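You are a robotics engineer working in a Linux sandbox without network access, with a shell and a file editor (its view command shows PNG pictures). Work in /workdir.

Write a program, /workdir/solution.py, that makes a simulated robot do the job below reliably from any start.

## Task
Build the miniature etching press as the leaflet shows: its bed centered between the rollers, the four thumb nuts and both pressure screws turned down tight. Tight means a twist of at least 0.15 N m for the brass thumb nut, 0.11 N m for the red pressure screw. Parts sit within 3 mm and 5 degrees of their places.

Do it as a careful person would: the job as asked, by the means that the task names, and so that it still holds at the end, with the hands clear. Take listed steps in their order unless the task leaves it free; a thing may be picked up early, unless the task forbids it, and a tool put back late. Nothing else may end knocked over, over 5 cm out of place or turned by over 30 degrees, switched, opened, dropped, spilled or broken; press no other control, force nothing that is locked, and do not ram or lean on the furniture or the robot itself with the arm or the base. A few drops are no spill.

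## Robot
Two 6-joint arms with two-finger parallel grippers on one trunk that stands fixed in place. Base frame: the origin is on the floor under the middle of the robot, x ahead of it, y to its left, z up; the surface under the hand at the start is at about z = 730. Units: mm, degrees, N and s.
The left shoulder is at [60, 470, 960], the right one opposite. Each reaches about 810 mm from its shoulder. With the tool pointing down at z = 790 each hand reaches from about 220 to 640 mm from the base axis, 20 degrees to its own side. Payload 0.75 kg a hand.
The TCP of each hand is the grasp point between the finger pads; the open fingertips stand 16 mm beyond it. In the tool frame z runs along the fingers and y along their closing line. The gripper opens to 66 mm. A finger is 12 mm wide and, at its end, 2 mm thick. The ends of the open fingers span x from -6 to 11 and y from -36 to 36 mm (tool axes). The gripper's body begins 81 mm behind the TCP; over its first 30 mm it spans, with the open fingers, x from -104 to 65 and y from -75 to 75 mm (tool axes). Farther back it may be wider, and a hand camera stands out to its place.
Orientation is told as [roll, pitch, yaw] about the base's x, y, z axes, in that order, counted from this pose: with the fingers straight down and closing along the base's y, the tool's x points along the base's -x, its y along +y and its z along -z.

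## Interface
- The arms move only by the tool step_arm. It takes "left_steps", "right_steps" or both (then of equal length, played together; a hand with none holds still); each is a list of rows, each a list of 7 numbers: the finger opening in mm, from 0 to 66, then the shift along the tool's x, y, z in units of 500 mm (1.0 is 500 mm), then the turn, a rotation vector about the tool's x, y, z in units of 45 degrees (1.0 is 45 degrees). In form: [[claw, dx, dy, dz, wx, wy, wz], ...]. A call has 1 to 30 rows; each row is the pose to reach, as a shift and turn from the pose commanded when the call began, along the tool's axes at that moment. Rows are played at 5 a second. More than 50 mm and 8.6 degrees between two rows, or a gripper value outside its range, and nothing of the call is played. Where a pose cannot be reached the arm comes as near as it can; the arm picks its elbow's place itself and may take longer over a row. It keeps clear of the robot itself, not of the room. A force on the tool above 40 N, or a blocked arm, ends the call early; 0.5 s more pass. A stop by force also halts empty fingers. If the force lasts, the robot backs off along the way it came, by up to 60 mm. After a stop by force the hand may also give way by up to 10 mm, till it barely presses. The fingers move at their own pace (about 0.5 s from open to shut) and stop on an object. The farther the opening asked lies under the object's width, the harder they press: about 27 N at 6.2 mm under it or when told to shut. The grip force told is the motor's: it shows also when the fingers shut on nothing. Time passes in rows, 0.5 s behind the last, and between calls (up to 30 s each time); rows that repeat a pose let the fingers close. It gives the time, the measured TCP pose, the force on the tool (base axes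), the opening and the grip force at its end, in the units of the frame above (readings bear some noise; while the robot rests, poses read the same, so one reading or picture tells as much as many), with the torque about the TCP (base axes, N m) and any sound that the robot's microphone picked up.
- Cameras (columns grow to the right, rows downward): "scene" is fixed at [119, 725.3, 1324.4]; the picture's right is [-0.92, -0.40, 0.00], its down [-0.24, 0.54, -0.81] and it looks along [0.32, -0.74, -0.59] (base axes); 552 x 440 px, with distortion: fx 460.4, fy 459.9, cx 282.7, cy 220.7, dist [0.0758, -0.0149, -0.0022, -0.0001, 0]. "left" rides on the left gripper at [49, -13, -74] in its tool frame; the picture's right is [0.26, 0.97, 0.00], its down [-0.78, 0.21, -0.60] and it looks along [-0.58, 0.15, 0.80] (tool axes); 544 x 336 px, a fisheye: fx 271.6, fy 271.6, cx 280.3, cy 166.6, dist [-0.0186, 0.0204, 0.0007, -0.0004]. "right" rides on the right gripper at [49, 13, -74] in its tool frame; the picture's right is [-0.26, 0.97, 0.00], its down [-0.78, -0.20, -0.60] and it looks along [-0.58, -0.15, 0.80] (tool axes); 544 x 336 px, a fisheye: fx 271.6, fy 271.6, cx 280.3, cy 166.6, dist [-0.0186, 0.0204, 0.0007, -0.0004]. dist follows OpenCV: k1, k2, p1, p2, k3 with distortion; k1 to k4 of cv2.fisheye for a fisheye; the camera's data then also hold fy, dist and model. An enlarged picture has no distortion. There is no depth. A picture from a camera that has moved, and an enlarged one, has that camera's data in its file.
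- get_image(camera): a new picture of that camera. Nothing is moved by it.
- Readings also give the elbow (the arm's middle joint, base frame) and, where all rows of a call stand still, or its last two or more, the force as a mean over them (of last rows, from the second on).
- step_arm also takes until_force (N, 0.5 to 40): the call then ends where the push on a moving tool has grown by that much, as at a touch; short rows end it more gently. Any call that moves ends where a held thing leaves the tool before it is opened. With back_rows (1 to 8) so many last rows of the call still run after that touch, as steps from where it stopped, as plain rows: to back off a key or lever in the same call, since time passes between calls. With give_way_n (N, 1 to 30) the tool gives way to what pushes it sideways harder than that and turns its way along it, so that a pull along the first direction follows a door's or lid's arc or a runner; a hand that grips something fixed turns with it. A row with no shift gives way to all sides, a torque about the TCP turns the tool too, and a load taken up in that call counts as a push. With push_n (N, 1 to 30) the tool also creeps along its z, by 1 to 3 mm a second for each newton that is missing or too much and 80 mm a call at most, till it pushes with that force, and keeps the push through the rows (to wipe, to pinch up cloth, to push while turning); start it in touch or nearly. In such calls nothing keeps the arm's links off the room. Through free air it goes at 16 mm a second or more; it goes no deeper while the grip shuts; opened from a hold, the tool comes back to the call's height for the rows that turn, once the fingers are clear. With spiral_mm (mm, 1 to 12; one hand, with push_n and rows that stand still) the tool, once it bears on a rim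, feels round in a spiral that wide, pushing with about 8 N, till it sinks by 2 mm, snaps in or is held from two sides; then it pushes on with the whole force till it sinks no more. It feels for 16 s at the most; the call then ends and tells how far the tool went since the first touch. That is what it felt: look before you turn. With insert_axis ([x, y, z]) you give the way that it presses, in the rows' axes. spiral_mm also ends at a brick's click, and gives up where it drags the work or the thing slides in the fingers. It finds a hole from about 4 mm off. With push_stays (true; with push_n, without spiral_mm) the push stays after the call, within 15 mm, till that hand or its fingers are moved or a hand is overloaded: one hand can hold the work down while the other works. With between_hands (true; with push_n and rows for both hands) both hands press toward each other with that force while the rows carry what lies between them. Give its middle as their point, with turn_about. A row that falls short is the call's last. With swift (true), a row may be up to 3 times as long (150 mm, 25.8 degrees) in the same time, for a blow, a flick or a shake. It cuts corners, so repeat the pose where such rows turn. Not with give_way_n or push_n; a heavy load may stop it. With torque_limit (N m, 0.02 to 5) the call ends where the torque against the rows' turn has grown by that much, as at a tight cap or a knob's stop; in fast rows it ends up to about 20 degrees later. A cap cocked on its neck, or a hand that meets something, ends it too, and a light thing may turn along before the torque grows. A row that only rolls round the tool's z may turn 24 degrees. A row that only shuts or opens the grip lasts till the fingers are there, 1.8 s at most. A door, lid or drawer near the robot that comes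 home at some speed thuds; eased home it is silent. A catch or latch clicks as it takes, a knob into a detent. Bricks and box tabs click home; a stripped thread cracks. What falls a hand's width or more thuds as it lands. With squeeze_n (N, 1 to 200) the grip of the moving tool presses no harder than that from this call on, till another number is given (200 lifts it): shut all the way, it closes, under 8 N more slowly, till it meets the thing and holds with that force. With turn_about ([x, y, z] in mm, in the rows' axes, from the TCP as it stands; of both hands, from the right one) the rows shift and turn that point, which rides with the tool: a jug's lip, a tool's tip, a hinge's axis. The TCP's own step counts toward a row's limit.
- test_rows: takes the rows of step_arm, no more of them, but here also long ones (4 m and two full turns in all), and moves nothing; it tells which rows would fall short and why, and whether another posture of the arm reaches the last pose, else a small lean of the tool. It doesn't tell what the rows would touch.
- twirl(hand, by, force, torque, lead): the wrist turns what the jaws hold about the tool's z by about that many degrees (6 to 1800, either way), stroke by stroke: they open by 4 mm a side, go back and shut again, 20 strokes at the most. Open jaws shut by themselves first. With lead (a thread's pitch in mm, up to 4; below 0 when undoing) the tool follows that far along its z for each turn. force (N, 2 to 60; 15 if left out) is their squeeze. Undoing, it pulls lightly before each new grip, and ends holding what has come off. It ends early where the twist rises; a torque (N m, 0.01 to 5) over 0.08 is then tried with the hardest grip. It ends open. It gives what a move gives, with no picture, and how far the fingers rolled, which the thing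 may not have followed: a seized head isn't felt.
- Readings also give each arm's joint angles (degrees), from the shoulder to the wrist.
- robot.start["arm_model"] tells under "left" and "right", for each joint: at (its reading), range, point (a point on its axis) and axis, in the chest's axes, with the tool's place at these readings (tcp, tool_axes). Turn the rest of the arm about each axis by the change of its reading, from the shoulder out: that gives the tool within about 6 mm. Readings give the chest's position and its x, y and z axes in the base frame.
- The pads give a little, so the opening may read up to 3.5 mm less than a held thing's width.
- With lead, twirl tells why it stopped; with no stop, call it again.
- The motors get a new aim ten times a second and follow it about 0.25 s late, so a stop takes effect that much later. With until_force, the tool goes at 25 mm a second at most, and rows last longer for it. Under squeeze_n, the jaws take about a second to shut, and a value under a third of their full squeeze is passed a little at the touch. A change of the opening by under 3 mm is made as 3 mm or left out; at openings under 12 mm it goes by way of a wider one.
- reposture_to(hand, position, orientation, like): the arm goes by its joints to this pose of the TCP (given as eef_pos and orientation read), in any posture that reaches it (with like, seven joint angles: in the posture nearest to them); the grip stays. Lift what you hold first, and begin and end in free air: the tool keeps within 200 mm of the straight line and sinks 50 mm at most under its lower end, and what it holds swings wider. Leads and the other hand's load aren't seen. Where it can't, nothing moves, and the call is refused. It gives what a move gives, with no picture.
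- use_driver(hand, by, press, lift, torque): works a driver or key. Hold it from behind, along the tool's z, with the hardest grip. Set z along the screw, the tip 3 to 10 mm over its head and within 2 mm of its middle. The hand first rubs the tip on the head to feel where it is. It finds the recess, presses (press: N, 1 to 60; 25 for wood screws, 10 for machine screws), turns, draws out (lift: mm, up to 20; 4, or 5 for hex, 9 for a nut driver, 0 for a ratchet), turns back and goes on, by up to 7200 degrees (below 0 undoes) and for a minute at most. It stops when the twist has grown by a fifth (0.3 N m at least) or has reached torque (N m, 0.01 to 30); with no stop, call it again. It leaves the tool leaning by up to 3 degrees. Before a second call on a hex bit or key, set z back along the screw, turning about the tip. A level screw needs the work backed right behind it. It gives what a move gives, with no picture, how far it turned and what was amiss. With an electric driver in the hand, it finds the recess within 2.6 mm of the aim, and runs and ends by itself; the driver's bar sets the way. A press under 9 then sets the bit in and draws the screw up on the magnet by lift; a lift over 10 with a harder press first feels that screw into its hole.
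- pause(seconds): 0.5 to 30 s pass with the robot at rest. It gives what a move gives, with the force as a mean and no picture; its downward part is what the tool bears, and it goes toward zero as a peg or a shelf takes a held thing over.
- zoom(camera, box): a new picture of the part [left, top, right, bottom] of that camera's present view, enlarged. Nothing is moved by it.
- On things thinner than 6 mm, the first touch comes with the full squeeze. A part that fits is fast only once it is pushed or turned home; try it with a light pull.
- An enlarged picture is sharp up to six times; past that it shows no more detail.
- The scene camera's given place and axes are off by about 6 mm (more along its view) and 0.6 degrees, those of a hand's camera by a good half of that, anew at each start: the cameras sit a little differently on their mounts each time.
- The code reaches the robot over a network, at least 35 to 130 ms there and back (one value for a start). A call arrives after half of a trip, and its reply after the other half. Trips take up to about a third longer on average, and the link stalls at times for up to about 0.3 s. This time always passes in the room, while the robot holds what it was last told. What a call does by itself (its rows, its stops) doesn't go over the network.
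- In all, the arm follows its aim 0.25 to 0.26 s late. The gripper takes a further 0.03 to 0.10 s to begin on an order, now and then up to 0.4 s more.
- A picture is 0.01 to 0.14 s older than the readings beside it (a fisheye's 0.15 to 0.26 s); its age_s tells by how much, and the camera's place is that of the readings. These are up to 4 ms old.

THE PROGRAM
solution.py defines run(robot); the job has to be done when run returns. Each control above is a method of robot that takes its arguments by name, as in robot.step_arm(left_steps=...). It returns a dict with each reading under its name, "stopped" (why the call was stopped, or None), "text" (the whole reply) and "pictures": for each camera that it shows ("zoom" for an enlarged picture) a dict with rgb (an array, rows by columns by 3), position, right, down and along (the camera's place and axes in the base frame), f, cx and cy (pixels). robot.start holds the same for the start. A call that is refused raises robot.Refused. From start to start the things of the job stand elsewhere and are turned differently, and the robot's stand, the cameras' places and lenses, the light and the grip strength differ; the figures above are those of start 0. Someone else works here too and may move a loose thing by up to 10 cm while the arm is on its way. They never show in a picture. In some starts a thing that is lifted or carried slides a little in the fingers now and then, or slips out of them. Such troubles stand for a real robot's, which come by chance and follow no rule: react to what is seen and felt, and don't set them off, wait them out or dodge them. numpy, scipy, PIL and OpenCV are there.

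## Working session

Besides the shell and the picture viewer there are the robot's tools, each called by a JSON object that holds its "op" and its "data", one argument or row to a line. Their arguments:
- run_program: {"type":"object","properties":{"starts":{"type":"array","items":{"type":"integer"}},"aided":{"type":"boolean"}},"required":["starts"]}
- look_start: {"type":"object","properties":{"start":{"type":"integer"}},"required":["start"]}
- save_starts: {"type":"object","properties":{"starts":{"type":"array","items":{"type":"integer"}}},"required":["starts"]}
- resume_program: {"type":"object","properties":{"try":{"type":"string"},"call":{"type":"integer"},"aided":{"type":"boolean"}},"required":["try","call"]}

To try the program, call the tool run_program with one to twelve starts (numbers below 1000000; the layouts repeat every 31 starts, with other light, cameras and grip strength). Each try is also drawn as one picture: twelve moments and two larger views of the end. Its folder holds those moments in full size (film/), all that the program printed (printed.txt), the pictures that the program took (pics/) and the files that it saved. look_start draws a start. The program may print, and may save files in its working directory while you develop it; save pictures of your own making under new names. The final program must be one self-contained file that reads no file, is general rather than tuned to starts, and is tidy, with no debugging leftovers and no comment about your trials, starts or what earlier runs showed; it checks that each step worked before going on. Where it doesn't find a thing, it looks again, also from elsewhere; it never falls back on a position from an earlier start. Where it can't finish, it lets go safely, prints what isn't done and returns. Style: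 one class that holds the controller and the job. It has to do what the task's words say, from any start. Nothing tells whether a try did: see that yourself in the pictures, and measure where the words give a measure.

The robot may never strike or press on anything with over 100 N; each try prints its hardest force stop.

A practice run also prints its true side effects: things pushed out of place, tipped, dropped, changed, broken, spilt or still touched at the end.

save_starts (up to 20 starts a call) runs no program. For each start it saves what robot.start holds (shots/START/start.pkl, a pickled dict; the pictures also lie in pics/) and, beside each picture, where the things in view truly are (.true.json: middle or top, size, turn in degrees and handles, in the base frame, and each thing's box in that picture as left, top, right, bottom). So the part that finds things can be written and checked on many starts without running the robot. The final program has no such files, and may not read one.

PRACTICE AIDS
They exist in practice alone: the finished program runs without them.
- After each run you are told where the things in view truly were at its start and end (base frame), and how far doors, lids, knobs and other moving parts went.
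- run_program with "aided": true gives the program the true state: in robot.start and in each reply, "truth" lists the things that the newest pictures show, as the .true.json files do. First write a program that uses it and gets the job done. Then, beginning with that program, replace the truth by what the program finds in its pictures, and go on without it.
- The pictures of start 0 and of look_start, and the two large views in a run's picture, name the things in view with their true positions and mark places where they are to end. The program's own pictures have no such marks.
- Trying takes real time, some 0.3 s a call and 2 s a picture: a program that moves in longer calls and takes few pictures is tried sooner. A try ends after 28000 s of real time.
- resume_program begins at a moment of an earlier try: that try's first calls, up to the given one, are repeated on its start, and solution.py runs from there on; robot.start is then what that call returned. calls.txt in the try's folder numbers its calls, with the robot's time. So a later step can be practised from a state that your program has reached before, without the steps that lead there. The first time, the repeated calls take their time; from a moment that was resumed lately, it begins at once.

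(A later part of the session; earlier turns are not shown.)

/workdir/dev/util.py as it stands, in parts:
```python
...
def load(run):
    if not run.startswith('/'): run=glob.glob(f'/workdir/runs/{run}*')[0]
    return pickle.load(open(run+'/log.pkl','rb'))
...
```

```bash
cd /workdir && cat src/e_look.py
```

```text
    # ------------------------------------------------------------ looking

    def zoom(self, arm, point, radius):
        """An enlarged picture of what lies within radius of a point given in the camera's axes."""
        u, v = project(arm.lens, point)[0]
        half = np.clip(272 * radius / norm(point), 36, 166)
        u, v = np.clip(u, half, 543 - half), np.clip(v, half, 335 - half)
        box = [int(u - half), int(v - half), int(u + half), int(v + half)]
        return make_view(self.call('zoom', camera=arm.name, box=box)['pictures']['zoom'])

    def calibrate_eye(self, arm):
        """Finds how the camera sits on the hand from the fingers in its picture."""
        self.set_opening(arm, 30)
        fingers, nominal = tip_shape(self.width(arm)), inv(EYES[arm.name])
        view = self.zoom(arm, nominal[:3, 3], 45)
        best = max((fit(view, fingers, pose, (), stiffness((5, 5, 5, .35, .35, .35)), (20, 16, 12, 8, 5, 3, 2, 2), nominal)
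                    for pose in search(view, fingers, [nominal @ shift(z=z) for z in (-5, 0, 5)], (), 70, blur=8)),
                   key=lambda found: found.score)
        if best.score > .7:
            arm.eye = inv(best.pose)
        self.set_opening(arm, 66)
        return best.score > .7

    def vantage(self, arm, point, distance, turn=0., lean=0.):
        """A tool pose that shows the point between the open fingers, leaning out as far as the reach asks."""
        across = np.cross(np.subtract(point, shoulder(arm.side)), UP)
        for more in range(0, 80, 3):
            pose = twist([0, 0, 0, *unit(across) * (lean + more)]) @ rot('z', turn) @ DOWN
            pose = placed(pose, point - pose[:3, :3] @ (arm.eye[:3, 3] + distance * unit([-.4, 0, 1])))
            if norm(wrist(arm.side, pose)) < REACH - 10:
                break
        return pose

    def blockers(self, arm, thing):
        """What may hide a thing from the camera, in the camera's axes."""
        back = inv(self.camera(arm))
        found = [(finger_shape(self.width(arm)), inv(arm.eye), .8)]
        for other in self.things:
            if other is arm.held and other is not thing:
                found.append((other.kind.shape, inv(arm.eye) @ arm.grip, .5))
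            elif other is not thing and other.pose is not None and (
                    thing.pose is None or norm(other.pose[:3, 3] - thing.pose[:3, 3]) < 200):
                found.append((other.kind.shape, back @ other.pose, .3))
        return found

    def recognise(self, arm, view, thing, poses, doubt, tilt=2.):
        """The best fit of a thing near one of the poses, which may be off by doubt mm."""
        shape, back, blockers = thing.kind.shape, inv(self.camera(arm)), self.blockers(arm, thing)
        poses = [back @ pose for pose in poses]
        scale = view.f[0] / norm(poses[0][:3, 3])
        wide = len(poses) > 1 or doubt * scale > 12
        if wide:
            poses = search(view, shape, poses, blockers, int(min(doubt * scale, 200)) + 4, keep=4 if len(poses) > 1 else 1)
        fits = [fit(view, shape, pose, blockers, stiffness((10, 10, 2 * tilt, tilt, tilt, 15), inv(back) @ pose),
                    (16, 12, 8, 5, 3, 2, 2, 2) if wide else (8, 5, 3, 2, 2, 2)) for pose in poses]
        return max(fits, key=lambda found: found.score * min(found.count / 40, 1), default=Record(score=0., count=0))

    def absorb(self, arm, found, thing):
        """Corrects the belief about the joints by a fit of a thing whose height and tilt are known."""
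        sight = unit(inv(found.pose)[:3, 3]) * norm(found.pose[:3, 3]) * .004
        noise = np.linalg.inv(found.information) + np.diag([.15] * 3 + [.1 if thing is self.frame else 1.5] * 3) ** 2
        noise[:3, :3] += np.outer(sight, sight)
        whiten, root = np.linalg.cholesky(np.linalg.inv(noise)).T, np.linalg.cholesky(self.doubt)
        joints, known = self.read_joints(arm), placed(thing.pose, [0, 0, thing.pose[2, 3]])
        seen = self.camera(arm) @ found.pose
        turn = untwist(seen @ inv(known))[5]

        def unpack(x):
            belief = self.belief + root @ x[:15]
            if thing is self.frame:
                return belief, shift(*belief[12:14], TABLE) @ rot('z', belief[14])
            return belief, shift(*(seen[:2, 3] + x[15:17])) @ rot('z', turn + x[17]) @ known

        def misfit(x):
            belief, pose = unpack(x)
            camera = forward(arm.side, joints + belief[arm.slots]) @ arm.eye
            return np.r_[whiten @ untwist(inv(camera @ found.pose) @ pose), x[:15], x[15:] / 100]

        solved = least_squares(misfit, np.zeros(18), method='lm')
        self.belief, thing.pose = unpack(solved.x)
        self.doubt = root @ np.linalg.inv(solved.jac.T @ solved.jac)[:15, :15] @ root.T
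        self.place_frame()
        return 2 * solved.cost

    def place_frame(self):
        self.frame.pose = shift(*self.belief[12:14], TABLE) @ rot('z', self.belief[14])
        for thing in self.things:
            if thing.seat is not None:
                thing.pose = self.frame.pose @ thing.seat

    def loosen_frame(self, mm, degrees):
        self.doubt[12:, 12:] += np.diag([mm, mm, degrees]) ** 2

    def see_frame(self, arm, doubt=10., turns=(0,), tilt=2.):
        view = self.zoom(arm, apply(inv(self.camera(arm)) @ self.frame.pose, [0, 0, 45]), 105 + doubt)
        found = self.recognise(arm, view, self.frame, [self.frame.pose @ rot('z', t) for t in turns], doubt, tilt)
        if found.score > .6:
            self.absorb(arm, found, self.frame)
        return found.score > .6

    def see(self, arm, thing, doubt=10.):
        """Finds a thing again near where it is believed to rest, on the table or in the frame."""
        if thing is self.frame:
            self.loosen_frame(.5, .3)
            return self.see_frame(arm, doubt)
        if thing.seat is not None and not self.see(arm, self.frame, doubt):
            return False
        view = self.zoom(arm, apply(inv(self.camera(arm)), thing.pose[:3, 3]), 1.1 * thing.kind.shape.radius + doubt + 4)
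        found = self.recognise(arm, view, thing, [thing.pose], doubt)
        if found.score < .5 or colours(view, arm.table)['table'][silhouette(view, thing.kind.shape, found.pose)].mean() > .2:
            return False
        if thing.seat is None:
            self.absorb(arm, found, thing)
        else:
            thing.pose = self.camera(arm) @ found.pose
            thing.seat = inv(self.frame.pose) @ thing.pose
        return True

    def see_held(self, arm, doubt=1.):
        """Measures how the held part sits in the fingers."""
        shape, back, arm.held.pose = arm.held.kind.shape, inv(arm.eye), self.tool(arm) @ arm.grip
        view = self.zoom(arm, apply(back, arm.grip[:3, 3]), 1.1 * shape.radius + 6)
        blockers, stiff = self.blockers(arm, arm.held), stiffness((3, .7, 3, 2, 8, 3), arm.grip)
        starts = [back @ arm.grip]
        if doubt > 1:
            turned = [back @ shift(z=16) @ rot('y', a) @ shift(z=-16) @ arm.grip for a in range(-20, 21, 5)]
            starts += search(view, shape, turned, blockers, int(doubt * view.f[0] / 105), keep=3)
        found = max((fit(view, shape, pose, blockers, stiff, (12, 8, 5, 3, 2, 2, 2, 2)) for pose in starts),
                    key=lambda found: found.score)
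        self.trace_held(arm, view, found)
        if found.score > .5:
            arm.grip = arm.eye @ found.pose
        return found.score > .5

    def patches(self, arm):
        """Patches of colour in a whole picture that no known thing explains, largest first."""
        view, camera = make_view(self.call('get_image', camera=arm.name)['pictures'][arm.name]), self.camera(arm)
        ground = ground_points(view, camera)
        cells = ((ground[..., :2] - MAP_CORNER) / CELL).astype(int)
        near = ((cells > 0) & (cells < MAP_SIZE)).all(2) & (np.linalg.norm(ground - camera[:3, 3], axis=2) < 620)
        if arm.table is None:
            arm.table = np.median(view.tone[near & (view.tone[..., 0] > 4.5)][:, 1:], axis=0)
        masks = colours(view, arm.table)
        self.bare[tuple(cells[near & ~grown(~masks['table'], 1)].T)] = True
        for thing in self.things:
            body = silhouette(view, thing.kind.shape, inv(camera) @ thing.pose) & near
            if thing is not self.frame and thing.seat is None and body.sum() > 40 and masks['table'][body].mean() > .75:
                self.forget(thing)
        size = np.abs(np.cross(np.gradient(ground, axis=0), np.gradient(ground, axis=1))[..., 2])
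        found = []
        for colour in {kind.colour for kind in KINDS}:
            mask = masks[colour] & near
            for thing in self.things:
                if thing.pose is not None and (thing.kind.colour == colour or thing.kind in (FRAME, BRIDGE, WHEEL)):
                    mask &= ~grown(silhouette(view, thing.kind.shape, inv(camera) @ thing.pose), 4)
            mask = cv2.morphologyEx(mask.astype(np.uint8), cv2.MORPH_OPEN, np.ones((2, 2), np.uint8)) > 0
            count, labels = cv2.connectedComponents(grown(mask, 3).astype(np.uint8))
            for label in np.flatnonzero(np.bincount(labels[mask], size[mask], count) > 40):
                patch = (labels == label) & mask
                around = grown(patch, 7) & ~grown(patch, 4)
                if (masks['table'] | masks['wood'])[around].mean() > .4 and patch.sum() > 12:
                    pixel = np.argwhere(patch).mean(0)[::-1]
                    found.append(Record(colour=colour, area=size[patch].sum(), eye=camera[:3, 3],
                                        ray=camera[:3, :3] @ rays(view, pixel)[0], spread=np.cov(ground[patch][:, :2].T)))
        return sorted(found, key=lambda patch: -patch.area)

    def guesses(self, kind, patch, rest):
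        """Poses in which a thing of that kind would make this patch of colour."""
        poses = []
        for turn in ALL_ROUND:
            pose = shift(z=TABLE) @ rot('z', turn) @ rest
            if all(difference(kind, pose, other)[1] > 6 for other in poses):
                spot = apply(pose, kind.middle)
                poses.append(shift(*(patch.eye + patch.ray * (spot[2] - patch.eye[2]) / patch.ray[2] - spot)) @ pose)
        return poses

    def identify(self, arm, patch, kinds):
        """Looks closely at a patch of colour and adds the thing that makes it, if it is of one of the kinds."""
        trials = [(kind, rest is kind.rests[0], self.guesses(kind, patch, rest)) for kind in kinds for rest in kind.rests
                  if kind.colour == patch.colour and kind.area[0] < patch.area < kind.area[1]]
        if not trials:
            return None
        spot = patch.eye + patch.ray * (TABLE + 10 - patch.eye[2]) / patch.ray[2]
        radius = max(kind.shape.radius * (1.7 if kind is WHEEL else 1.1) for kind, _, _ in trials)
        view = self.zoom(arm, apply(inv(self.camera(arm)), spot), radius + 15)
        masks, results = colours(view, arm.table), []
        for kind, usual, poses in trials:
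            thing = Record(kind=kind, pose=poses[0], seat=None, done=False)
            found = self.recognise(arm, view, thing, poses, 6 + .3 * kind.shape.radius)
            if found.score > .5:
                body = silhouette(view, kind.shape, found.pose)
                own = masks[kind.colour] & grown(body, 20)
                seen = self.camera(arm) @ found.pose
                thing.pose = min(poses, key=lambda pose: norm(untwist(inv(pose) @ seen)[3:]) + abs(pose[2, 3] - seen[2, 3]))
                found.bare, found.inside = masks['table'][body].mean(), (own & body).sum() / (own.sum() + 1)
                found.cover, found.merit = (own & body).sum() / body.sum(), found.score * found.inside * (1 if usual else .85)
                results.append((found, thing))
        if not results:
            return None
        found, thing = max(results, key=lambda result: result[0].merit)
        self.trace(arm, view, found, thing, patch)
        if found.bare > .15 or found.inside < .7 or found.cover < .05:
            return None
        self.absorb(arm, found, thing)
        for other in self.things:
            if norm(other.pose[:3, 3] - thing.pose[:3, 3]) < (18 if other.kind is thing.kind else 30):
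                if other.kind is thing.kind or other.kind is WHEEL and thing.kind is ROLLER:
                    return None
                if other.kind is ROLLER and thing.kind is WHEEL:
                    self.forget(other)
        self.things.append(thing)
        return thing

    def forget(self, thing):
        self.things = [other for other in self.things if other is not thing]
        self.trail = thing.pose[:2, 3]

    def knows(self, thing):
        return any(other is thing for other in self.things)

    def missing(self):
        return [kind for kind in KINDS if sum(thing.kind is kind for thing in self.things) < kind.count]

    def scan(self, arm):
        for patch in self.patches(arm):
            spot = patch.eye + patch.ray * (TABLE + 10 - patch.eye[2]) / patch.ray[2]
            if patch.ray[2] < -.68 and not any(norm(bridge.pose[:3, 3] - spot) < 20 for bridge in self.loose(BRIDGE)):
                self.identify(arm, patch, self.missing())

    def loose(self, kind):
        return [thing for thing in self.things if thing.kind is kind and thing.seat is None]

    def look_for(self, kind):
        """Looks round the place where a thing was last lost, then everywhere."""
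        arm = self.left if self.trail[1] > 0 else self.right
        for distance, turn in (260, 0), (340, -70), (340, 60):
            if kind in self.missing():
                self.travel(arm, self.vantage(arm, [*self.trail, TABLE], distance, turn * arm.side, -15))
                self.scan(arm)
        if kind in self.missing():
            self.survey()

    def find_frame(self, arm):
        """Looks for the frame in a whole picture."""
        self.things = []
        for patch in self.patches(arm):
            if patch.colour == FRAME.colour and patch.area > FRAME.area[0] / 2:
                pose = self.guesses(FRAME, patch, FRAME.rests[0])[0]
                self.frame = Record(kind=FRAME, pose=pose, seat=None, done=True)
                self.belief[12:] = *pose[:2, 3], 0
                self.loosen_frame(60, 30)
                if self.see_frame(arm, 50, range(-60, 61, 8), 8):
                    self.things, self.middle = [self.frame], self.frame.pose[:2, 3]
                    return True
        self.frame = None
        return False

    def calibrate(self):
        """Finds the frame, and from it how far the readings of both arms are off."""
        for arm in self.arms:
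            self.reposture(arm, shift(330, 400 * arm.side, TABLE + 270) @ rot('y', 15) @ DOWN)
        for arm in self.arms:
            self.calibrate_eye(arm)
            for x, y in (270, 70), (270, -20), (340, 150), (400, 40):
                self.travel(arm, shift(x, y * arm.side, TABLE + 260) @ rot('y', 10) @ DOWN)
                if self.see_frame(arm, 70, range(-12, 13, 6), 8) if self.frame else self.find_frame(arm):
                    break
            for turn, lean in (-70, 0), (35, 25), (-25, 0):
                self.travel(arm, self.vantage(arm, apply(self.frame.pose, [0, 0, 40]), 290, turn * arm.side, lean))
                self.see_frame(arm, 30, (-4, 0, 4), 4)

    def survey(self):
        """Looks over the table till every thing is found."""
        x0, y0 = self.middle
        for turn, distance in (0, 370), (-60, 300), (50, 300):
            for arm in self.arms:
                for x, y in (-170, 30), (-130, 260), (90, 300), (90, 130):
                    if self.missing() or not turn:
                        self.travel(arm, self.vantage(arm, [x0 + x, y0 + y * arm.side, TABLE], distance, turn * arm.side, -15))
                        self.scan(arm)
            if not self.missing():
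                return

    def trace(self, *args):
        pass

    def trace_held(self, *args):
        pass
```

```bash
cd /workdir && cat src/f_plan.py; cat dev/harness.py; cat dev/replay.py dev/util.py show.sh
```

```text
    # ------------------------------------------------------------ choosing grasps

    def strain(self, arm, tool):
        """How awkward a tool pose is for the arm; infinite where it is out of reach."""
        if tool[2, 2] > -.62 or not self.reaches(arm, tool):
            return np.inf
        joints = inverse(arm.side, tool)
        return ((angle(-tool[:3, 2], UP) / 22) ** 2 + max(0., norm(wrist(arm.side, tool)) - 560) / 25
                + (joints[3] / 70) ** 2 + (joints[5] / 160) ** 4)

    def is_free(self, arm, tool, opening, thing, margin=2.5):
        """Whether the hand can come straight down to this pose without touching anything but the thing."""
        hand = hand_shape(round(opening))
        if apply(tool, hand.corners)[:, 2].min() < TABLE + .5 or gap(hand, self.aim(arm, tool), PLATFORM, np.eye(4), 7) < 6:
            return False
        return all(gap(hand, shift(z=up) @ tool, other.kind.shape, other.pose, margin + 1) > margin
                   for other in self.things if other is not thing and norm(other.pose[:2, 3] - tool[:2, 3]) < 250
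                   for up in (0, 20, 45))

    def easiest(self, arm, tools, opening, thing, margin=2.5, bound=np.inf):
        """The least awkward of the tool poses that is free, with its cost."""
        for cost, tool in sorted(((self.strain(arm, tool), tool) for tool in tools), key=lambda option: option[0])[:30]:
            if cost < bound and self.is_free(arm, tool, opening, thing, margin):
                return cost, tool
        return np.inf, None

    def easiest_goal(self, arm, thing, grip, width, goals, bound=np.inf):
        """Of the goals, each a cost and a pose, the one that a thing held like this is best brought to."""
        best = None
        for extra, goal in goals:
            if extra < bound:
                tools = [goal @ turn @ inv(grip) for turn in thing.kind.alike]
                cost, tool = self.easiest(arm, tools, width + 5, thing, .5, bound - extra)
                if tool is not None:
                    bound, best = extra + cost, tool @ grip
        return (np.inf if best is None else bound), best

    def plan(self, thing, choices, goals):
        """The best way to take a thing so that it can be brought to one of the goals."""
        options, best = [], Record(cost=np.inf)
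        for arm, grasp in product(self.arms, choices):
            tools = [thing.pose @ turn @ grasp.tool for turn in thing.kind.alike]
            options.append((grasp.cost + min(self.strain(arm, tool) for tool in tools), arm, grasp, tools))
        for least, arm, grasp, tools in sorted(options, key=lambda option: option[0]):
            if least >= best.cost:
                break
            cost, tool = self.easiest(arm, tools, min(grasp.width + 14, 66), thing)
            if tool is not None:
                cost += grasp.cost
                cost += self.easiest_goal(arm, thing, inv(grasp.tool), grasp.width, goals, best.cost - cost)[0]
                if cost < best.cost:
                    best = Record(cost=cost, arm=arm, thing=thing, width=grasp.width, tool=inv(thing.pose) @ tool, grip=inv(grasp.tool))
        return best

    def spots(self, thing):
        """Free places on the table, out of the frame's way and handy for the thing's own arm, each with a cost."""
        table = cv2.morphologyEx(self.bare.astype(np.uint8), cv2.MORPH_CLOSE, np.ones((3, 3), np.uint8))
        room, radius = cv2.distanceTransform(table, cv2.DIST_L2, 5) * CELL, thing.kind.shape.radius
        found = []
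        for spot in np.array(list(product(range(260, 620, 20), range(-480, 481, 20)))):
            free = min(norm(other.pose[:2, 3] - spot) - other.kind.shape.radius for other in self.things if other is not thing) - radius
            if (room[tuple(((spot - MAP_CORNER) / CELL).astype(int))] > radius + 15 and free > 18
                    and min(abs(spot[1]) - 40, abs(spot[1] - self.frame.pose[1, 3])) > 110 + radius):
                away = norm(spot - shoulder(home_side(thing.kind))[:2])
                found.append((max(away - 460, 330 - away, 0) / 25 + max(50 - free, 0) / 12, spot))
        found.sort(key=lambda option: option[0])
        return [option for side in (1, -1) for option in [o for o in found if o[1][1] * side > 0][:4]]

    def resting_places(self, thing):
        """Poses to put a thing aside in, best first: upright, or else lying so that it can be stood up next."""
        kind, goals = thing.kind, []
        if kind is SCREW:
            goals = [(0., holder.pose @ hole.pose) for holder in self.loose(BLOCK) for hole in self.free_holes(holder, thing)]
        for (cost, spot), rest in product(self.spots(thing), kind.rests[kind in (SCREW, WHEEL, ROLLER):]):
            for turn in range(0, 1 if rest[2, 2] > .9 and kind is NUT else 360, 30):
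                pose = shift(*spot, TABLE) @ rot('z', turn) @ rest
                if rest[2, 2] > .9:
                    goals.append((cost, pose))
                elif rest[2, 2] > -.9:
                    toward = shoulder(np.sign(spot[1])) - pose[:3, 3]
                    goals.append((cost + 30 + abs(wrap(heading(pose[:2, 2]) - heading(toward))) / 15, pose))
        return sorted(goals, key=lambda goal: goal[0])

    def free_holes(self, holder, screw):
        return [hole for hole in HOLES if all(other is screw or norm((holder.pose @ hole.pose - other.pose)[:3, 3]) > 15
                                              for other in self.loose(SCREW))]

    # ------------------------------------------------------------ taking and letting go

    def hover(self, arm, tool, thing):
        """Brings the hand near a grasp, with the thing in view."""
        for back in 70, 55, 40, 25:
            pose = self.drawn_in(arm, shift(z=70 - back) @ tool @ shift(z=-back))
            if self.is_free(arm, pose, arm.opening, thing):
                break
        self.travel(arm, pose)

    def take(self, plan):
        """Grasps a thing as planned, lifts it and measures how it sits in the fingers."""
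        arm, thing, before = plan.arm, plan.thing, plan.thing.pose
        arm.opening = min(plan.width + 14, 66)
        self.hover(arm, before @ plan.tool, thing)
        self.scan(arm)
        for attempt in range(6):
            if not (self.knows(thing) and self.see(arm, thing, 3 if attempt else 14)):
                self.forget(thing)
                raise RuntimeError('the %s is not where it was' % thing.kind.name)
            tool = nearest_alike(thing.kind, thing.pose, before) @ plan.tool
            if not self.is_free(arm, tool, arm.opening, thing, 1.):
                raise RuntimeError('there is no room for the fingers')
            if attempt and norm((tool - self.tool(arm))[:2, 3]) < .9 + .2 * attempt:
                break
            top = apply(thing.pose, thing.kind.shape.corners * [1, thing.kind is not WHEEL, 1])[:, 2].max()
            clear = min(top + 4 - apply(tool, [0, 0, 16])[2], 22)
            self.hop(arm, shift(z=clear) @ tool, share=.6 if attempt else 1.)
        if self.sink(arm, (self.tool(arm) - tool)[2, 3]) > 2.5:
            raise RuntimeError('the fingers met something')
        self.set_opening(arm, 0)
        if abs(self.width(arm) - plan.width + 1) > 3:
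            raise RuntimeError('the grasp missed')
        arm.held, arm.span, thing.seat = thing, self.width(arm), None
        arm.grip = nearest_alike(thing.kind, inv(self.tool(arm)) @ thing.pose, plan.grip)
        arm.grip[1, 3] = plan.grip[1, 3]
        self.rise(arm, 50)
        self.check_hold(arm, 4)

    def holds(self, arm):
        return arm.held is not None and abs(self.width(arm) - arm.span) < 4

    def check_hold(self, arm, doubt=1.):
        if not (self.holds(arm) and (self.see_held(arm, doubt) or self.see_held(arm, 12))):
            raise RuntimeError('the part has slipped')

    def let_go(self, arm):
        """Opens the fingers a little and draws them straight up."""
        thing, arm.held = arm.held, None
        thing.pose = self.tool(arm) @ arm.grip
        self.set_opening(arm, min(arm.span + 7, 66))
        self.rise(arm, 50)

    def put_aside(self, arm):
        """Sets the held thing down on a free spot, a screw in its block if it can."""
        thing = arm.held
        _, arm.goal = self.easiest_goal(arm, thing, arm.grip, arm.span, self.resting_places(thing))
        if arm.goal is None:
            raise RuntimeError('there is no place to put the %s' % thing.kind.name)
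        if thing.kind is SCREW and arm.goal[2, 2] > .9:
            holder = self.loose(BLOCK)[0]
            self.insert(arm, holder, min(HOLES, key=lambda hole: norm((holder.pose @ hole.pose - arm.goal)[:3, 3])))
        else:
            self.travel(arm, shift(z=60) @ arm.goal @ inv(arm.grip))
            self.check_hold(arm)
            self.hop(arm, shift(z=8) @ arm.goal @ inv(arm.grip))
            self.sink(arm, (self.tool(arm) @ arm.grip - arm.goal)[2, 3] + 2, 3)
        self.let_go(arm)
        thing.pose = placed(arm.goal, [*thing.pose[:2, 3], arm.goal[2, 3]])
        if not self.see(arm, thing, 8):
            self.forget(thing)

    def relay(self, things):
        """Moves whichever of the things is easiest to a better place."""
        plans = [self.plan(thing, thing.kind.handles or thing.kind.grasps, self.resting_places(thing)) for thing in things]
        plan = min(plans, key=lambda plan: plan.cost)
        if plan.cost == np.inf:
            raise RuntimeError('the %s is out of reach' % things[0].kind.name)
        self.take(plan)
        self.put_aside(plan.arm)

    # ------------------------------------------------------------ bringing the frame into reach

    def stretch(self, frame, seats):
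        """How far a wrist must be from its shoulder to work at the seats with the fingers straight down."""
        return max(norm(apply(frame @ seat.pose, [0, 0, seat.entry + HAND + 15]) - shoulder(home_side(seat.kind))) for seat in seats)

    def in_the_way(self, start, way, margin):
        """The things that the frame would come near on a straight way."""
        poses = [shift(*np.multiply(way, share)) @ start for share in np.linspace(0, 1, int(norm(way) / 40) + 2)]
        return [thing for thing in self.things if thing is not self.frame and thing.seat is None and any(
            gap(FRAME.shape, pose, thing.kind.shape, thing.pose, margin + 1) < margin for pose in poses
            if norm((pose - thing.pose)[:2, 3]) < 130 + thing.kind.shape.radius)]

    def station(self, start, seats):
        """How good the best place is that the frame can be shoved to sideways for work at the seats, and that place."""
        options = [(max(self.stretch(shift(y=way) @ start, seats), EASY) + abs(way) / 20 + 4 * (way != 0), way)
                   for way in [0, *range(-240, -7, 4), *range(8, 241, 4)]]
        for cost, way in sorted(options):
            if way == 0 or all(thing.kind.handles for thing in self.in_the_way(shift(y=np.sign(way) * 8) @ start, (0, way - np.sign(way) * 8), 12)):
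                return cost, shift(y=way) @ start

    def nearest_x(self):
        """How near the robot the frame is best brought, without leaving the table."""
        edge = MAP_CORNER[0] + CELL * np.argmax(self.bare.sum(1) > 25)
        options = []
        for x in {max(x, edge + 62) for x in (300, 288, 276, 264)}:
            first, pose = self.station(placed(self.frame.pose, [x, self.frame.pose[1, 3], TABLE]), LAID)
            options.append((first + self.station(pose, SCREWED)[0] - x / 2, x))
        return min(min(options)[1], self.frame.pose[0, 3])

    def handle_for(self, way):
        """The arm, its opening and the tool's pose in the frame's axes with which to move the frame along x or y."""
        if way[0]:
            tools = grasps((-68.1, 0, 32), 26, 90, (0, -10, 10)) + grasps((68.1, 0, 32), 26, 90, (0, -10, 10), 5)
        else:
            side = -np.sign(way[1])
            tools = grasps((0, side * 57, 19), 66, 90, (side * 23, side * 30, side * 40))
        start = self.frame.pose
        ends = start, shift(*way) @ start
        options = [(grasp.cost + sum(self.strain(arm, end @ grasp.tool) for end in ends), arm, grasp) for arm, grasp in product(self.arms, tools)]
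        for cost, arm, grasp in sorted(options, key=lambda option: option[0]):
            if (cost < np.inf and self.is_free(arm, start @ grasp.tool, grasp.width, None)
                    and self.is_free(arm, ends[1] @ grasp.tool, grasp.width, self.frame)):
                return arm, grasp.width, grasp.tool
        raise RuntimeError('the frame is out of reach')

    def drive(self, arm, way, lift):
        """Forces the tool along a level line in short steps, steering the soft arm by where it has got to."""
        start, ahead, command = self.tool(arm)[:3, 3], unit([*way, 0]), shift(z=lift) @ arm.command
        for _ in range(int(norm(way) / 10) + 8):
            off = self.tool(arm)[:3, 3] - start
            left = norm(way) - off @ ahead
            if left < 2:
                break
            off -= ahead * (off @ ahead)
            command = shift(*(ahead * min(max(left, 5), 11) - off * [.6, .6, 0 if lift else .4])) @ command
            self.play(arm, [blend(arm.command, command, .5), command])

    def move_frame(self, way):
        """Tows the frame by a wall, easing its weight, or shoves it sideways with both fingertips."""
        arm, arm.opening, handle = self.handle_for(way)
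        towing = way[0] != 0
        self.travel(arm, self.drawn_in(arm, shift(z=110) @ self.frame.pose @ handle))
        self.scan(arm)
        if not self.see(arm, self.frame, 15) or self.in_the_way(self.frame.pose, way, 12):
            raise RuntimeError("the frame's way isn't clear")
        tool = self.frame.pose @ handle
        for share in 1., .6:
            self.hop(arm, shift(z=25) @ tool, 70, share)
        if self.sink(arm, (self.tool(arm) - tool)[2, 3]) > 4:
            raise RuntimeError('the fingers met the frame')
        try:
            if towing:
                self.set_opening(arm, 0)
            self.drive(arm, way + unit(way) * (0 if towing else 4), 17 if towing else 0)
        finally:
            moved, arm.droop = (self.tool(arm) - tool)[:2, 3], DROOP
            self.glide(arm, [shift(*-unit(way) * (0 if towing else 6)) @ self.tool(arm)], 15)
            if towing:
                self.set_opening(arm, 26)
            self.rise(arm, 115)
            self.belief[12:14] += moved
            self.place_frame()
            self.loosen_frame(20, 15)
            self.see_frame(arm, 20, range(-24, 25, 6))

    def bring_frame(self, axis, goal):
        """Clears the frame's way and moves it to that x or y."""
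        for _ in range(12):
            way = np.eye(2)[axis] * (goal - self.frame.pose[axis, 3])
            if norm(way) < 6 or axis == 0 and way[0] > 0:
                return
            if axis == 0 and goal < 300 and self.frame.pose[0, 3] > 320:
                way[0] += 300 - goal
            blockers = [thing for thing in self.in_the_way(self.frame.pose, way, 18) if thing.kind.handles]
            if blockers:
                self.relay(blockers)
            else:
                self.move_frame(way)
        raise RuntimeError("the frame didn't come")

    # ------------------------------------------------------------ putting parts in place

    def miss(self, arm, host, seat):
        """How the held part stands to its place."""
        return untwist(inv(self.place_for(arm, host, seat)) @ self.tool(arm) @ arm.grip)

    def place_for(self, arm, host, seat):
        return nearest_alike(seat.kind, host.pose @ seat.pose, arm.goal)

    def over(self, arm, host, seat, height):
        """The tool's pose with the held part so high over its place."""
        return shift(z=height) @ self.place_for(arm, host, seat) @ inv(arm.grip)

    def insert(self, arm, host, seat):
        """Lines the held part up by sight and lowers it lightly, anew each time it lands on an edge."""
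        low = (host.pose @ seat.pose)[2, 3] + seat.entry + seat.kind.shape.corners[:, 2].min()
        rise = max(30., apply(host.pose, host.kind.shape.corners)[:, 2].max() + 3 - low)
        self.travel(arm, self.drawn_in(arm, self.over(arm, host, seat, seat.entry + rise + 10)))
        for attempt in range(20):
            if attempt < 2 or attempt % 3 == 0:
                self.check_hold(arm)
                if not self.see(arm, host, 2 if attempt else 12):
                    raise RuntimeError("the %s can't be seen" % host.kind.name)
            miss = self.miss(arm, host, seat)
            if attempt and norm(miss[:2]) < 1.1 and norm(miss[3:]) < 2:
                for height in max(seat.entry - 4, seat.drop), seat.drop:
                    short = self.sink(arm, self.miss(arm, host, seat)[2] - height, 3)
                    if short > 1.8:
                        break
                else:
                    return
                self.rise(arm, seat.entry + 10 - self.miss(arm, host, seat)[2])
            self.hop(arm, self.over(arm, host, seat, seat.entry + 3), rise, .5 if attempt else 1.)
        raise RuntimeError("the %s doesn't go in" % seat.kind.name)

    def fetch(self, seat):
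        """Takes a part for the seat in hand, after moving it to a handier place if need be."""
        goals = [(0., self.frame.pose @ seat.pose)]
        for _ in range(6):
            for arm in self.arms:
                if arm.held:
                    _, arm.goal = self.easiest_goal(arm, arm.held, arm.grip, arm.span, goals, 8)
                    if arm.held.kind is seat.kind and arm.goal is not None:
                        return arm
                    self.put_aside(arm)
            if seat.kind in self.missing():
                self.look_for(seat.kind)
            things = [thing for thing in self.things if thing.kind is seat.kind and not thing.done]
            if not things:
                raise RuntimeError("a %s can't be found" % seat.kind.name)
            plan = min((self.plan(thing, seat.kind.grasps, goals) for thing in things), key=lambda plan: plan.cost)
            if plan.cost < 6:
                self.take(plan)
            else:
                self.relay(things)
        raise RuntimeError("a %s can't be taken" % seat.kind.name)

    def lay(self, seat):
        """Puts a part in its place and checks that it has stayed there."""
        arm = self.fetch(seat)
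        thing = arm.held
        self.insert(arm, self.frame, seat)
        self.let_go(arm)
        thing.seat = inv(self.frame.pose) @ self.place_for(arm, self.frame, seat)
        self.place_frame()
        if not self.see(arm, thing, 3):
            raise RuntimeError("the %s can't be seen in its place" % seat.kind.name)
        off, turned = difference(seat.kind, thing.seat, seat.pose)
        self.note('seated', seat.kind.name, off, turned, untwist(inv(nearest_alike(seat.kind, seat.pose, thing.seat)) @ thing.seat))
        thing.done = True


# ================================================================ DEV
import pickle, time
np.set_printoptions(precision=2, suppress=True, linewidth=220)
class Dev(PressBuilder):
    def __init__(s, robot, path=None):
        if path: s.robot = robot; s.reading = robot.start; s.restore('/workdir/runs/%s.pkl' % path)
        else: super().__init__(robot); s.log = []; s.n = 0
        s.rec('start', {}, robot.start)
    def rec(s, name, kw, r):
        d = {k: v for k, v in r.items() if k != 'pictures'}
        d['pics'] = {c: {**{k: v for k, v in p.items() if k != 'rgb'}, 'png': cv2.imencode('.png', np.ascontiguousarray(p['rgb'][:, :, ::-1]))[1]} for c, p in (r.get('pictures') or {}).items()}
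        s.log.append((s.n, name, kw, d, dict(belief=s.belief.copy(), arms={a.name: dict(eye=a.eye, command=a.command, droop=a.droop.copy(), grip=a.grip) for a in s.arms})))
    def call(s, control, **kw):
        t = time.time(); r = super().call(control, **kw); s.n += 1; s.rec(control, kw, r); s.log[-1][3]['real'] = time.time() - t
        if r.get('stopped'): print(s.n, 'STOP', control, r['stopped'])
        return r
    def save(s): pickle.dump(s.log, open('log.pkl', 'wb'))
    def show(s, a, tag=''):
        L = s.reading; h = a.name
        print(s.n, tag, 't', L['t'], 'tool', s.tool(a)[:3, 3], 'dq', s.read_joints(a) - inverse(a.side, a.command), 'F', L[h + '_ft_force'], 'w', L[h + '_gripper_width'], L[h + '_gripper_force'])
    def draw(s, view, items, text=''):
        im = (255 * (view.rgb / 255.) ** .75).astype(np.uint8)
        for k, (shape, pose, bl) in enumerate(items):
            p, _ = visible(view, shape, pose, bl, 4)
            if len(p):
                for u in project(view, apply(pose, p)): cv2.circle(im, (int(u[0] * 16), int(u[1] * 16)), 12, [(255, 0, 0), (255, 255, 0), (255, 0, 255)][k % 3], -1, cv2.LINE_AA, 4)
        cv2.putText(im, text, (4, 20), 0, .65, (0, 0, 0), 4); cv2.putText(im, text, (4, 20), 0, .65, (255, 255, 0), 1)
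        cv2.imwrite('v%04d.jpg' % s.n, im[:, :, ::-1])
    def trace(s, arm, view, found, thing, patch):
        t = '%s s%.2f n%d b%.2f i%.2f c%.2f a%d' % (thing.kind.name[:9], found.score, found.count, found.bare, found.inside, found.cover, patch.area)
        s.note(s.n, t, thing.pose[:3, 3]); s.draw(view, [(thing.kind.shape, found.pose, s.blockers(arm, thing))], t)
    def absorb(s, arm, found, thing):
        old = s.camera(arm) @ found.pose
        c = super().absorb(arm, found, thing)
        s.note(s.n, 'absorb', arm.name, thing.kind.name, 'score %.2f chi %.1f' % (found.score, c), 'inn', untwist(inv(thing.pose) @ old), s.belief[arm.slots], s.belief[12:] if thing is s.frame else '')
        s.log[-1][4].setdefault('fits', []).append((arm.name, thing.kind.name, found.pose, found.information, found.score, s.read_joints(arm)))
        return c
    def note(s, *a):
        with open('notes.txt', 'a') as f: print(*a, file=f)
    def trace_held(s, arm, view, found):
        t = 'held %s s%.2f n%d' % (arm.held.kind.name[:9], found.score, found.count)
        s.note(s.n, t, 'change', untwist(inv(arm.grip) @ arm.eye @ found.pose), 'pos', (arm.eye @ found.pose)[:3, 3], 'w', s.width(arm))
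        s.draw(view, [(arm.held.kind.shape, found.pose, s.blockers(arm, arm.held))], t)
    def recognise(s, arm, view, thing, poses, doubt, tilt=2.):
        f = super().recognise(arm, view, thing, poses, doubt, tilt)
        if f.score and any(thing is t for t in s.things): s.draw(view, [(thing.kind.shape, f.pose, s.blockers(arm, thing))], '%s s%.2f n%d' % (thing.kind.name, f.score, f.count))
        return f
    def hop(s, arm, pose, *a, **k):
        super().hop(arm, pose, *a, **k)
        s.note(s.n, 'hop err', (s.tool(arm) - pose)[:3, 3], untwist(inv(pose) @ s.tool(arm))[3:], 'droop', arm.droop)
    def sink(s, arm, depth, *a):
        p = s.tool(arm); r = super().sink(arm, depth, *a)
        s.note(s.n, 'sink %.1f short %.1f' % (depth, r), 'moved', (s.tool(arm) - p)[:3, 3], 'F', s.reading[arm.name + '_ft_force']); return r
    def take(s, plan):
        s.note(s.n, '-- take', plan.arm.name, plan.thing.kind.name, plan.thing.pose[:3, 3], 'cost %.1f' % plan.cost, 'tilt %.0f' % angle(-(plan.thing.pose @ plan.tool)[:3, 2], UP), 't', s.reading['t']); super().take(plan)
    def put_aside(s, arm):
        s.note(s.n, '-- aside', arm.held.kind.name); super().put_aside(arm); s.note(s.n, 'put at', arm.goal[:3, 3])
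    def move_frame(s, way):
        s.note(s.n, '-- move frame', way); super().move_frame(way); s.note(s.n, 'frame at', s.belief[12:])
    def insert(s, arm, host, seat):
        s.note(s.n, '-- insert', arm.name, seat.kind.name, seat.pose[:3, 3], 't', s.reading['t']); super().insert(arm, host, seat); s.note(s.n, 'inserted', s.miss(arm, host, seat))
    def mark(s, name):
        state = {k: v for k, v in s.__dict__.items() if k not in ('robot', 'log', 'reading')}
        class Pk(pickle.Pickler):
            def persistent_id(self, o): return IDS.get(id(o))
        with open('state_%d.pkl' % s.n, 'wb') as f: Pk(f).dump(state)
        s.note(s.n, '==== MARK', name, 't', s.reading['t'])
    def restore(s, path):
        class Un(pickle.Unpickler):
            def persistent_load(self, k): return NAMED[k]
        s.__dict__.update(Un(open(path, 'rb')).load()); s.log = []
NAMED = {k.name: k for k in KINDS}; NAMED.update({'seat%d' % i: t for i, t in enumerate(LAID + SCREWED + HOLES)}); IDS = {id(v): k for k, v in NAMED.items()}
"""Offline robot that replays a log (same call sequence) for perception debugging."""
import pickle,cv2,numpy as np,glob
class Refused(Exception): pass
class Replay:
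    Refused=Refused
    def __init__(s,run):
        s.L=pickle.load(open(glob.glob(f'/workdir/runs/{run}*')[0]+'/log.pkl','rb'));s.i=0;s.start=s.out(s.L[0])
    def out(s,e):
        d=dict(e[3]);d['pictures']={c:{**p,'rgb':cv2.imdecode(p['png'],1)[:,:,::-1]} for c,p in d['pics'].items()};return d
    def __getattr__(s,name):
        def f(**kw):
            s.i+=1;e=s.L[s.i];assert e[1]==name,(s.i,e[1],name);return s.out(e)
        return f
import pickle,cv2,numpy as np,glob
def load(run):
    if not run.startswith('/'): run=glob.glob(f'/workdir/runs/{run}*')[0]
    return pickle.load(open(run+'/log.pkl','rb'))
def pics(L):
    out={};last=None
    for e in L:
        n,name,kw,d,c=e[:5]
        if 'left_eef_pos' in d: last=d
        for k,p in d['pics'].items():
            if 'png' not in p: continue
            p=dict(p);p['rgb']=cv2.imdecode(p['png'],1)[:,:,::-1];p['cam']=kw.get('camera',k);p['read']=last;p['cmd']=c;p['n']=n
            out[n if n else k]=p
    return out
def mont(ims,out='/workdir/pics/a.png',cols=3,scale=1,labels=None,gamma=1):
    ims=[cv2.resize(np.ascontiguousarray(i),None,fx=scale,fy=scale,interpolation=cv2.INTER_AREA if scale<1 else cv2.INTER_CUBIC) for i in ims]
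    w=max(i.shape[1] for i in ims);h=max(i.shape[0] for i in ims);rows=(len(ims)+cols-1)//cols
    M=np.zeros((h*rows,w*cols,3),np.uint8)
    for k,i in enumerate(ims):
        if gamma!=1: i=(255*(i/255.)**gamma).astype(np.uint8)
        if labels is not None: cv2.putText(i,str(labels[k]),(4,18),0,.6,(255,255,0),2)
        M[k//cols*h:k//cols*h+i.shape[0],k%cols*w:k%cols*w+i.shape[1]]=i
    cv2.imwrite(out,M[:,:,::-1])
def draw(v,items,im=None,scale=1):
    """items: (shape,pose,blockers)"""
    from geo import apply
    im=(255*(v.rgb/255.)**.7).astype(np.uint8) if im is None else im
    if scale!=1: im=cv2.resize(im,None,fx=scale,fy=scale,interpolation=cv2.INTER_CUBIC)
    for k,(s,T,bl) in enumerate(items):
        p,w=v.visible(s,T,bl,spacing=4/scale**.5)
        if len(p)==0: continue
        for u in (v.project(apply(T,p))+.5)*scale-.5:
            cv2.circle(im,(int(u[0]*16),int(u[1]*16)),10,[(255,0,0),(255,255,0),(255,0,255),(0,255,0),(0,255,255)][k%5],-1,cv2.LINE_AA,4)
    return im
#!/bin/sh
# last run dir (or given glob): print notes
cd /workdir; ls -d runs/${1}* | tail -1
```

View /workdir/start0/pics/000_scene.png

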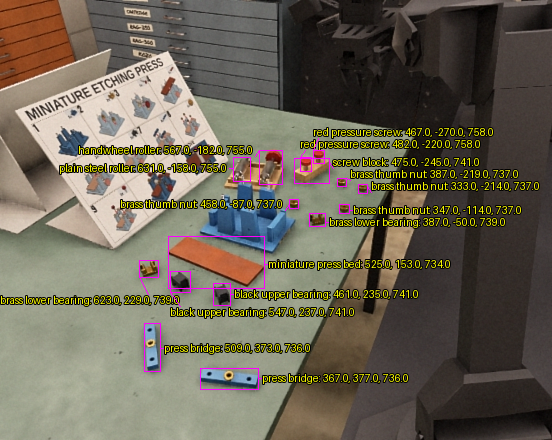

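```bash
cd /workdir && ls runs shots/0 shots/0/pics pics | head -100; python3 -c "
import json
d=json.load(open('shots/5/pics/000_scene.true.json'))
print(json.dumps(d)[:3500])"; cat dev/x10.py dev/x2.py
```

```text
pics:
a.png
b.png
c.png

runs:
002_start0
003_start9
004_start0
005_start0
006_start0
007_start0
008_start0
008_start4
008_start9
009_start0
010_start0
011_start0
012_start5
013_start5
014_start5
015_start5
016_start5
017_start5
018_start5
019_start5
020_start5
021_start5
022_start5
023_start5

shots/0:
pics
start.pkl

shots/0/pics:
000_left.json
000_left.png
000_left.true.json
000_right.json
000_right.png
000_right.true.json
000_scene.json
000_scene.png
000_scene.true.json
{"time_s": 0.0, "things": [{"name": "handwheel roller", "centre": [513.0, -127.0, 755.0], "size": [128.0, 44.0, 44.0], "yaw": -85.0, "tilt": 9, "foot_top_z": [730.0, 780.0], "box": [326, 143, 360, 187]}, {"name": "miniature press bed", "centre": [485.0, 263.0, 734.0], "size": [58.0, 190.0, 8.0], "yaw": -87.0, "tilt": 0, "foot_top_z": [730.0, 738.0], "box": [191, 270, 301, 341]}, {"name": "plain steel roller", "centre": [580.0, -111.0, 755.0], "size": [108.0, 26.0, 26.0], "yaw": -85.0, "tilt": 9, "foot_top_z": [740.0, 770.0], "box": [297, 146, 322, 177]}, {"name": "brass lower bearing", "centre": [320.0, 248.0, 739.0], "size": [19.0, 28.0, 18.0], "yaw": -75.0, "tilt": 0, "foot_top_z": [730.0, 748.0], "box": [323, 331, 343, 352]}, {"name": "black upper bearing", "centre": [315.0, 191.0, 741.0], "size": [19.0, 28.0, 22.0], "yaw": 168.0, "tilt": 0, "foot_top_z": [730.0, 752.0], "box": [342, 305, 363, 329]}, {"name": "press bridge", "centre": [462.0, 406.0, 736.0], "size": [16.0, 84.0, 13.0], "yaw": -91.0, "tilt": 0, "foot_top_z": [730.0, 743.0], "box": [179, 355, 227, 394]}, {"name": "brass lower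 bearing", "centre": [716.0, 293.0, 739.0], "size": [19.0, 28.0, 18.0], "yaw": -24.0, "tilt": 0, "foot_top_z": [730.0, 748.0], "box": [125, 248, 145, 267]}, {"name": "black upper bearing", "centre": [268.0, 264.0, 741.0], "size": [19.0, 28.0, 22.0], "yaw": 30.0, "tilt": 0, "foot_top_z": [730.0, 752.0], "box": [350, 353, 364, 376]}, {"name": "press bridge", "centre": [573.0, 346.0, 736.0], "size": [16.0, 84.0, 13.0], "yaw": 120.0, "tilt": 0, "foot_top_z": [730.0, 743.0], "box": [149, 308, 200, 321]}, {"name": "brass thumb nut", "centre": [363.0, -53.0, 737.0], "size": [20.0, 19.0, 14.0], "yaw": -129.0, "tilt": 0, "foot_top_z": [730.0, 744.0], "box": [383, 215, 393, 226]}, {"name": "brass thumb nut", "centre": [283.0, -79.0, 737.0], "size": [20.0, 19.0, 14.0], "yaw": -77.0, "tilt": 0, "foot_top_z": [730.0, 744.0], "box": [425, 223, 437, 234]}, {"name": "red pressure screw", "centre": [434.0, -236.0, 758.0], "size": [26.0, 26.0, 44.0], "yaw": -99.0, "tilt": 0, "foot_top_z": [736.0, 780.0], "box": [390, 141, 403, 156]}, {"name": "brass thumb nut", "centre": [324.0, -166.0, 737.0], "size": [20.0, 19.0, 14.0], "yaw": -5.0, "tilt": 0, "foot_top_z": [730.0, 744.0], "box": [423, 190, 434, 200]}, {"name": "brass thumb nut", "centre": [366.0, -112.0, 737.0], "size": [20.0, 19.0, 14.0], "yaw": -97.0, "tilt": 0, "foot_top_z": [730.0, 744.0], "box": [393, 198, 404, 208]}, {"name": "red pressure screw", "centre": [426.0, -288.0, 758.0], "size": [26.0, 26.0, 44.0], "yaw": -99.0, "tilt": 0, "foot_top_z": [736.0, 780.0], "box": [403, 131, 409, 145]}, {"name": "screw block", "centre": [430.0, -262.0, 741.0], "size": [100.0, 36.0, 22.0], "yaw": -99.0, "tilt": 0, "foot_top_z": [730.0, 752.0], "box": [380, 138, 411, 171]}]}
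def run(robot):
    s=Dev(robot,'018_start5/state_200'); arm=s.left; seat=LAID[0]
    np.set_printoptions(precision=2,suppress=True,linewidth=200,floatmode='fixed',sign=' ')
    try:
        pose=s.tool_for(arm,seat,seat.entry+2.5)
        out=unit([*wrist(arm.side,pose)[:2],0]); side=np.cross(UP,out)
        rng=np.random.default_rng(0)
        for k in range(30):
            pose=shift(*rng.normal(0,.4,2))@s.tool_for(arm,seat,seat.entry+2.5)
            s.glide(arm,[shift(*(u*UP+r*out+t*side))@pose for u,r,t in [(45,-12,8),(30,0,0)]]+[pose],8)
            old=arm.droop; s.learn_droop(arm)
            if k: arm.droop=(old+arm.droop)/2
            m=lambda: untwist(inv(s.place_for(arm,seat))@s.tool(arm)@arm.grip)-[0,0,seat.entry,0,0,0]
            a=m()
            s.play(arm,[shift(z=-(a[2]+4)*f)@arm.command for f in (.33,.67,1)])
            b=m()
            s.note('IN ' if b[2]<-1.5 else 'rim',a[:3],b,s.reading['left_ft_force'])
            s.play(arm,[shift(z=z)@arm.command for z in (8,16,24)])
            if k%10==9: s.see_frame(arm,2); s.see_held(arm)
    finally: s.save()
def run(robot):
    s=Dev(robot)
    try:
        s.survey()
        print('missing',[k.name for k in s.missing()], 'calls',s.n)
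        for t in s.things: s.note(t.kind.name,t.pose[:3,3],round(heading(t.pose[:2,0])))
    finally: s.save()
```

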